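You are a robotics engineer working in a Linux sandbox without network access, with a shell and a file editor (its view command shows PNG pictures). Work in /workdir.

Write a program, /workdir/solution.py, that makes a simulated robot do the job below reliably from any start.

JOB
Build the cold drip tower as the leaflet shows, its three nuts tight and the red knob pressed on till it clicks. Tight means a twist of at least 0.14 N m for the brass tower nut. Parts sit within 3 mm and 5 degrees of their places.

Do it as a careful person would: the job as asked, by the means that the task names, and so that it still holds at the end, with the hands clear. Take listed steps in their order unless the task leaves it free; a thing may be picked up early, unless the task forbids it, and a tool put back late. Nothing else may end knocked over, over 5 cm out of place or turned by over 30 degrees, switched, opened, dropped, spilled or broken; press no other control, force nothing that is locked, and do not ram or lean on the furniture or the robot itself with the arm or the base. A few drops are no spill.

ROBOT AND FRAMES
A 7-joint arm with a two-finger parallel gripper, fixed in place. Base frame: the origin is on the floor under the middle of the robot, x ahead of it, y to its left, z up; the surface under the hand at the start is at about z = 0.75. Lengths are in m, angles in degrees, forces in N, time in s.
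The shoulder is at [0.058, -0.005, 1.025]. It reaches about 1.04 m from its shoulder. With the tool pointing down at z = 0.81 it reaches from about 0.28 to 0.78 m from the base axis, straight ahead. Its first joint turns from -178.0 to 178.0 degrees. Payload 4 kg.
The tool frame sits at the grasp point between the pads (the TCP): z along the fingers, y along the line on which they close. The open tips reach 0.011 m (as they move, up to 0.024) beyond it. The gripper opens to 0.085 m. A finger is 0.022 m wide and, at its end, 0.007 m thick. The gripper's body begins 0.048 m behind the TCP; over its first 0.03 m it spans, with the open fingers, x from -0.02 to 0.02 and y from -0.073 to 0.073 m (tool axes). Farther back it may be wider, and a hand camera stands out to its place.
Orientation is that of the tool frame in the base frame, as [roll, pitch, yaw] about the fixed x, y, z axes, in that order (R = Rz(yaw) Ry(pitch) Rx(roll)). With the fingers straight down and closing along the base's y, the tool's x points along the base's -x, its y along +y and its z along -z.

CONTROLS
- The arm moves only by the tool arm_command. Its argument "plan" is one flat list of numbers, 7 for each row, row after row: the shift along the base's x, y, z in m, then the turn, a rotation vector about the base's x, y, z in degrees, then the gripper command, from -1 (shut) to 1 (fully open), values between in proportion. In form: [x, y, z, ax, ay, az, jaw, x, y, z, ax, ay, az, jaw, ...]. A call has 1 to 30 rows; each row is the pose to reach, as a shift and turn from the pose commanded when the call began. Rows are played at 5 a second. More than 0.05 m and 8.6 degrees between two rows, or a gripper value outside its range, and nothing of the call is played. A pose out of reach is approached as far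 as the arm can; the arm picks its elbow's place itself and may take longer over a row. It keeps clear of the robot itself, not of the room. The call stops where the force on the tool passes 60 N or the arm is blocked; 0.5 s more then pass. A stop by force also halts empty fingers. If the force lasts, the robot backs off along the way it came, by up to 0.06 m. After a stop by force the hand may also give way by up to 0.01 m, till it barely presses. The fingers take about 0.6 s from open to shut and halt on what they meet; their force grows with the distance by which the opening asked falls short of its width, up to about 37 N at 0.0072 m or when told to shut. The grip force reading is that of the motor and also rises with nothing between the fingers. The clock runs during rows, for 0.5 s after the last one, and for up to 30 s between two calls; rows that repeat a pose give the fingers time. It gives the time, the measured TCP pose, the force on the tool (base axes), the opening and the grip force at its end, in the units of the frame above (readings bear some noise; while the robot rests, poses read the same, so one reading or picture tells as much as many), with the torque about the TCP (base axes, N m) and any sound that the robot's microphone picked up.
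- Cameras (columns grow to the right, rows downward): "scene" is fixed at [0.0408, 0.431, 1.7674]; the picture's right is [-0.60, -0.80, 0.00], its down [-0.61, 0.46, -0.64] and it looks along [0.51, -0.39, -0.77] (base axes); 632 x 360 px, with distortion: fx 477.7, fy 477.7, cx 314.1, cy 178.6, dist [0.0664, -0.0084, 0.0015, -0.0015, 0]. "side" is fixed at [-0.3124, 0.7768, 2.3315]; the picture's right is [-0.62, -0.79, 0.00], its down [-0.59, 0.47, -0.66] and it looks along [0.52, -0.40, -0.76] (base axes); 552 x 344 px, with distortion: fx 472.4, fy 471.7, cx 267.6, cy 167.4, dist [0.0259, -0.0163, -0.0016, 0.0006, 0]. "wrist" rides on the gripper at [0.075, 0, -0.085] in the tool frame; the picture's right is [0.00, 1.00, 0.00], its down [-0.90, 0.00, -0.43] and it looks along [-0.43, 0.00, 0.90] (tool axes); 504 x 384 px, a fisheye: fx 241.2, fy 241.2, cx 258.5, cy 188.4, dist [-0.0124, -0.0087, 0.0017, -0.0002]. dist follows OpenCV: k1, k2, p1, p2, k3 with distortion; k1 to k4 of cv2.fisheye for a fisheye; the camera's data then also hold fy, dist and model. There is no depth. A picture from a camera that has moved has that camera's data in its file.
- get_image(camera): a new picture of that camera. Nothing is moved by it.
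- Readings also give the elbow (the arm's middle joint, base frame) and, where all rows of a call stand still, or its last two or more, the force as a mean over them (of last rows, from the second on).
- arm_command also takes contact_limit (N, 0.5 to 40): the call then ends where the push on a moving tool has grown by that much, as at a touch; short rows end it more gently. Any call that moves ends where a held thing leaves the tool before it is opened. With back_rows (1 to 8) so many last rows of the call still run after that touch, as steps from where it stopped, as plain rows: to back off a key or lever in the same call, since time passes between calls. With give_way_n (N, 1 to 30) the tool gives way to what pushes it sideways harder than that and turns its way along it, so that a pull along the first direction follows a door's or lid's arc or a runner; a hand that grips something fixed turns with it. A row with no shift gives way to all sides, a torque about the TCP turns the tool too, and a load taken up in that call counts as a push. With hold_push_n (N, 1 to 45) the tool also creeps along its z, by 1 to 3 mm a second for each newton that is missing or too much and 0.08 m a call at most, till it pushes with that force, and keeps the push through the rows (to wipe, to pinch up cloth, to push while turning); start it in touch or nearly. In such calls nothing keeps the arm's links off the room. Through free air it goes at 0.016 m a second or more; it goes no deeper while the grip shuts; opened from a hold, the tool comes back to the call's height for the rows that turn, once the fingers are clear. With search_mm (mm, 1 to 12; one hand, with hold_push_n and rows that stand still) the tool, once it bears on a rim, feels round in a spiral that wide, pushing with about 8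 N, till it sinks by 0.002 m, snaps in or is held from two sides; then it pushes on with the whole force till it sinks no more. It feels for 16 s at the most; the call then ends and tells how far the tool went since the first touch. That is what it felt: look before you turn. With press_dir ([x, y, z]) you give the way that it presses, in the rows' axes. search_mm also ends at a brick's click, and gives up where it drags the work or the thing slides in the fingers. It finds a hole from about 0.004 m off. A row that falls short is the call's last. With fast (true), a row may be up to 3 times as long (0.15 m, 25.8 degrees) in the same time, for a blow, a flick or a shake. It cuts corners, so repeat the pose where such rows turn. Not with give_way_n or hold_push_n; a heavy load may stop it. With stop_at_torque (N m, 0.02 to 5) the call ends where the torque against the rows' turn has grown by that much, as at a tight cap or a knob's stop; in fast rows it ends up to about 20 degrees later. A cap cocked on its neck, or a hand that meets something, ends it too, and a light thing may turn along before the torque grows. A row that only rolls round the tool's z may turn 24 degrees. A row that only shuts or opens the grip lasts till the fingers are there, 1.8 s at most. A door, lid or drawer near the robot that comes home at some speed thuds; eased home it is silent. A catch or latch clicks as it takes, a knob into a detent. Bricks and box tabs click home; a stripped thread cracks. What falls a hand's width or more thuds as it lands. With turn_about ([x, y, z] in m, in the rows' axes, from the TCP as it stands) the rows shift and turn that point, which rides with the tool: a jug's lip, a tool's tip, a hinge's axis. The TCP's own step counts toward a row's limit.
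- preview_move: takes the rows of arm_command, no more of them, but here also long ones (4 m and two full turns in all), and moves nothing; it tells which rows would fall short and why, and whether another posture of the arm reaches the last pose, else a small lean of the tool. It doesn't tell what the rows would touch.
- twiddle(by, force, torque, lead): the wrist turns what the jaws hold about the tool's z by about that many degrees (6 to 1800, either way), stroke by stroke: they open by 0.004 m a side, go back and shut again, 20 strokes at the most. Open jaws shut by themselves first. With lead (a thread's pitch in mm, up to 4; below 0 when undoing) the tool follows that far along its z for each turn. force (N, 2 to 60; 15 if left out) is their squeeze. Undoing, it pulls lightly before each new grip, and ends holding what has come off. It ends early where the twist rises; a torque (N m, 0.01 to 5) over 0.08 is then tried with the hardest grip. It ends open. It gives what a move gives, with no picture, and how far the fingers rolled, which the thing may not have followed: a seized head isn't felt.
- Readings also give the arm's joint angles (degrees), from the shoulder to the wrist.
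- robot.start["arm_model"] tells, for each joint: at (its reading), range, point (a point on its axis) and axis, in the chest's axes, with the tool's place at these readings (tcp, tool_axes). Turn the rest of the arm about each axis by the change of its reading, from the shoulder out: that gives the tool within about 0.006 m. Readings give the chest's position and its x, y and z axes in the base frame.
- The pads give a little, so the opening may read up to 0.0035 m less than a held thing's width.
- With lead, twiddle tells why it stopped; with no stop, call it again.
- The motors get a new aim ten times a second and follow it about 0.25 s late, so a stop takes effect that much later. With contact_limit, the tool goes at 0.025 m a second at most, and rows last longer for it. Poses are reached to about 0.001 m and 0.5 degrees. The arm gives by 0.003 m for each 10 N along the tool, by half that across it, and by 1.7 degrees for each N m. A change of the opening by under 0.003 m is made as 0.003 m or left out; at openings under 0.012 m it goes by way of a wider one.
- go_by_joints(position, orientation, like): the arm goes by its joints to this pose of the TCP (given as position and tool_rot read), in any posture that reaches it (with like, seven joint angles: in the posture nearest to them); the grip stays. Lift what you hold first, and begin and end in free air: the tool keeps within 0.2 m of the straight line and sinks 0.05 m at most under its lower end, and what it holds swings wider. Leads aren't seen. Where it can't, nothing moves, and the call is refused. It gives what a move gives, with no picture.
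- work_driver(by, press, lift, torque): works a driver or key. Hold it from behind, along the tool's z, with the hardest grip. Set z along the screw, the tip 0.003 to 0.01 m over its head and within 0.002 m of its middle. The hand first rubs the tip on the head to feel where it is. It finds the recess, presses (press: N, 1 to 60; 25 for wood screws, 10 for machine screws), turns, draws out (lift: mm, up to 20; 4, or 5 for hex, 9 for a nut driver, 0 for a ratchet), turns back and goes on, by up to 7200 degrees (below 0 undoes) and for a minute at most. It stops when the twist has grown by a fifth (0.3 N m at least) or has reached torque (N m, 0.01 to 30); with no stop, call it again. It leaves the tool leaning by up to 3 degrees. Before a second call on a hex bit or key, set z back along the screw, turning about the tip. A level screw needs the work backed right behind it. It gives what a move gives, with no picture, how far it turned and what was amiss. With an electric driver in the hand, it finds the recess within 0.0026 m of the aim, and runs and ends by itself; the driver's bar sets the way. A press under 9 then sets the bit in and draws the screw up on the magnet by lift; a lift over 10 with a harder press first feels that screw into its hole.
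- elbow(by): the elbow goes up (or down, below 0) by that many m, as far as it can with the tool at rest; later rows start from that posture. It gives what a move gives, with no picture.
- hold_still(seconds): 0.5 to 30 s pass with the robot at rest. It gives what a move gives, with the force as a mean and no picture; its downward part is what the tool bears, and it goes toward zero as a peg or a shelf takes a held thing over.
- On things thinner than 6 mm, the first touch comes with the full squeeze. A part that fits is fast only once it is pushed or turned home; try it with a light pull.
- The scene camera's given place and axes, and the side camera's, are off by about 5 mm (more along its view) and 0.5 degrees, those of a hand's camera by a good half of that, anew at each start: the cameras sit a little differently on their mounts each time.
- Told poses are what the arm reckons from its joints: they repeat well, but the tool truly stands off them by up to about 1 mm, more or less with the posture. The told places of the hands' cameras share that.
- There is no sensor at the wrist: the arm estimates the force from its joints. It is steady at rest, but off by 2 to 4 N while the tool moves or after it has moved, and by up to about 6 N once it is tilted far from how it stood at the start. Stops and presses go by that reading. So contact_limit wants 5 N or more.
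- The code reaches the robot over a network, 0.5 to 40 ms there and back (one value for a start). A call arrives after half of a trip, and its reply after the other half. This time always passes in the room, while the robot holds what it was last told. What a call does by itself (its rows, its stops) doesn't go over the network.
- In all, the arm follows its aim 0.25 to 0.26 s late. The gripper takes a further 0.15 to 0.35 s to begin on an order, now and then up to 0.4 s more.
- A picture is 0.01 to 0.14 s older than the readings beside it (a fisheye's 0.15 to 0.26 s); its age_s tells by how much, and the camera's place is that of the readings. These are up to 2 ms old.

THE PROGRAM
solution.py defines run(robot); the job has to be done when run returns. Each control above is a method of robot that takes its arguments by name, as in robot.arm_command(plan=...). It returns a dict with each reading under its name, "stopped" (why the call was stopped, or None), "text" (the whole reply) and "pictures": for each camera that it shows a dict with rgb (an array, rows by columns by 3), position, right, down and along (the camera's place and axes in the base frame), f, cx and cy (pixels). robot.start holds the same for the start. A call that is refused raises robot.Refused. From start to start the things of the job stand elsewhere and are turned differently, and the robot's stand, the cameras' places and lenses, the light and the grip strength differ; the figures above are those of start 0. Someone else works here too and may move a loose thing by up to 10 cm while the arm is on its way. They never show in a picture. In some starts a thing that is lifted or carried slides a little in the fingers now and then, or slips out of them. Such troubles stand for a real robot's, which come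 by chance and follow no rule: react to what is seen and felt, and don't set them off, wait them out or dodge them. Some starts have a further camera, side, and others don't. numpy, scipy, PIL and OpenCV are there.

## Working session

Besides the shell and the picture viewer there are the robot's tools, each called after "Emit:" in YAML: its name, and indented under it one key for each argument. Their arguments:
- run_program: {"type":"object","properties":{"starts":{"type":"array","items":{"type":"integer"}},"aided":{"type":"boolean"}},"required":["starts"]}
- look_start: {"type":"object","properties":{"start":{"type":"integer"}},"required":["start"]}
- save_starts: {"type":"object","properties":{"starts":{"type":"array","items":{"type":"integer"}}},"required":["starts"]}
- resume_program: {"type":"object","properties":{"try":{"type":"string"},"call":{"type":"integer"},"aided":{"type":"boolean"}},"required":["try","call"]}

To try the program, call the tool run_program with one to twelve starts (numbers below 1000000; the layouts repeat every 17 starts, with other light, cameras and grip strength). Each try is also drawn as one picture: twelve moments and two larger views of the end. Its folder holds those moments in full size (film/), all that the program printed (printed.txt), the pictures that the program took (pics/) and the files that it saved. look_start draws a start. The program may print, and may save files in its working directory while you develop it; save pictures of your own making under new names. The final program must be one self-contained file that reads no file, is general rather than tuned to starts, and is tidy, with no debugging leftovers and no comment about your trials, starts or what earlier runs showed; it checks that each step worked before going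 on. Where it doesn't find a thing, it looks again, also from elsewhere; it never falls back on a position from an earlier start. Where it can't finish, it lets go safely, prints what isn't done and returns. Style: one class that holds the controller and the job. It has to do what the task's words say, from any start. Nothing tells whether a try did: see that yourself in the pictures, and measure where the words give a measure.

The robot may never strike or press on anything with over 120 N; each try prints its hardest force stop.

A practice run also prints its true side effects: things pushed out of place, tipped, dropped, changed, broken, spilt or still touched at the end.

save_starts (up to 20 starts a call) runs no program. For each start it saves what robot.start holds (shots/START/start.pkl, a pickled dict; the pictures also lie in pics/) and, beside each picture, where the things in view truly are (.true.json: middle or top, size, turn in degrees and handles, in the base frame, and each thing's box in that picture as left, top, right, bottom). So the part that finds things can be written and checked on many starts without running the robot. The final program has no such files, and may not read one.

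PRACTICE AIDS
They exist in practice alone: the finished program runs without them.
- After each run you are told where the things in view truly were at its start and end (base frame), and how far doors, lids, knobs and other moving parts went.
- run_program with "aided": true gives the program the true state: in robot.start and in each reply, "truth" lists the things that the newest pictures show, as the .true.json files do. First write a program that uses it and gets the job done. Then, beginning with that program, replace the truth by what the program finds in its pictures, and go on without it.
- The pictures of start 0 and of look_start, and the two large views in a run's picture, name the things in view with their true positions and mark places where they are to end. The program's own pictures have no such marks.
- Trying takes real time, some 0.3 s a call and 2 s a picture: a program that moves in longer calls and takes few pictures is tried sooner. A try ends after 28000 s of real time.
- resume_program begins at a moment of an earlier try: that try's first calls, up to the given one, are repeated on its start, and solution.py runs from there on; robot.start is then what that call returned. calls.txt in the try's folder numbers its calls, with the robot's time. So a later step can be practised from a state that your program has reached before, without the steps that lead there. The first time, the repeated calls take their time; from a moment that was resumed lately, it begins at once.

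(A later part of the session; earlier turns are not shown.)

View /workdir/tmp/end058.png

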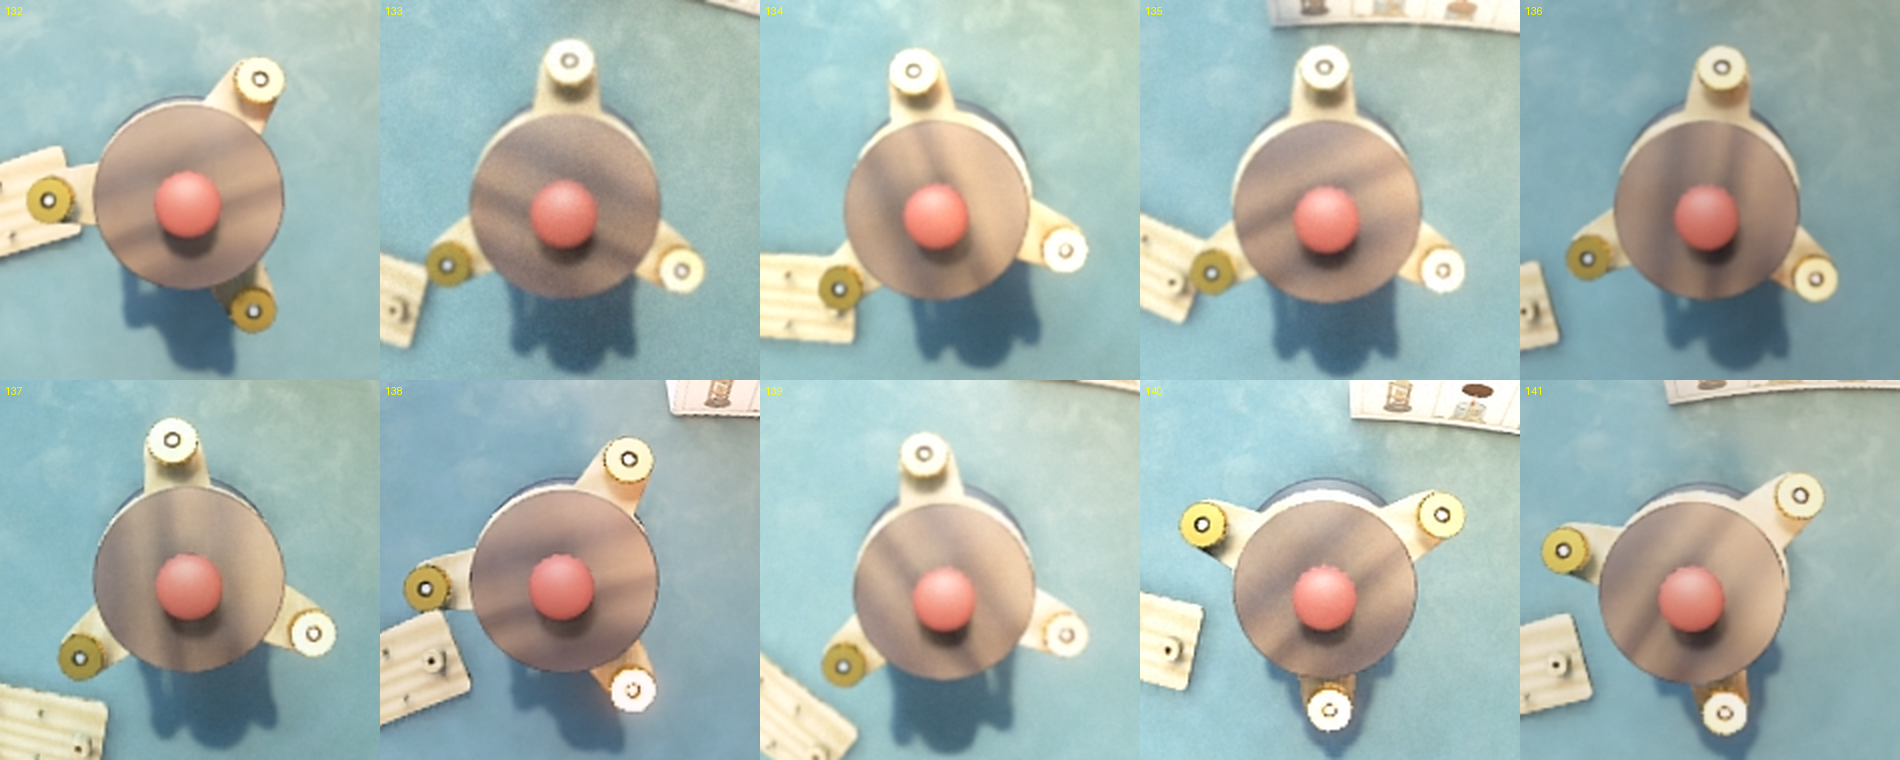

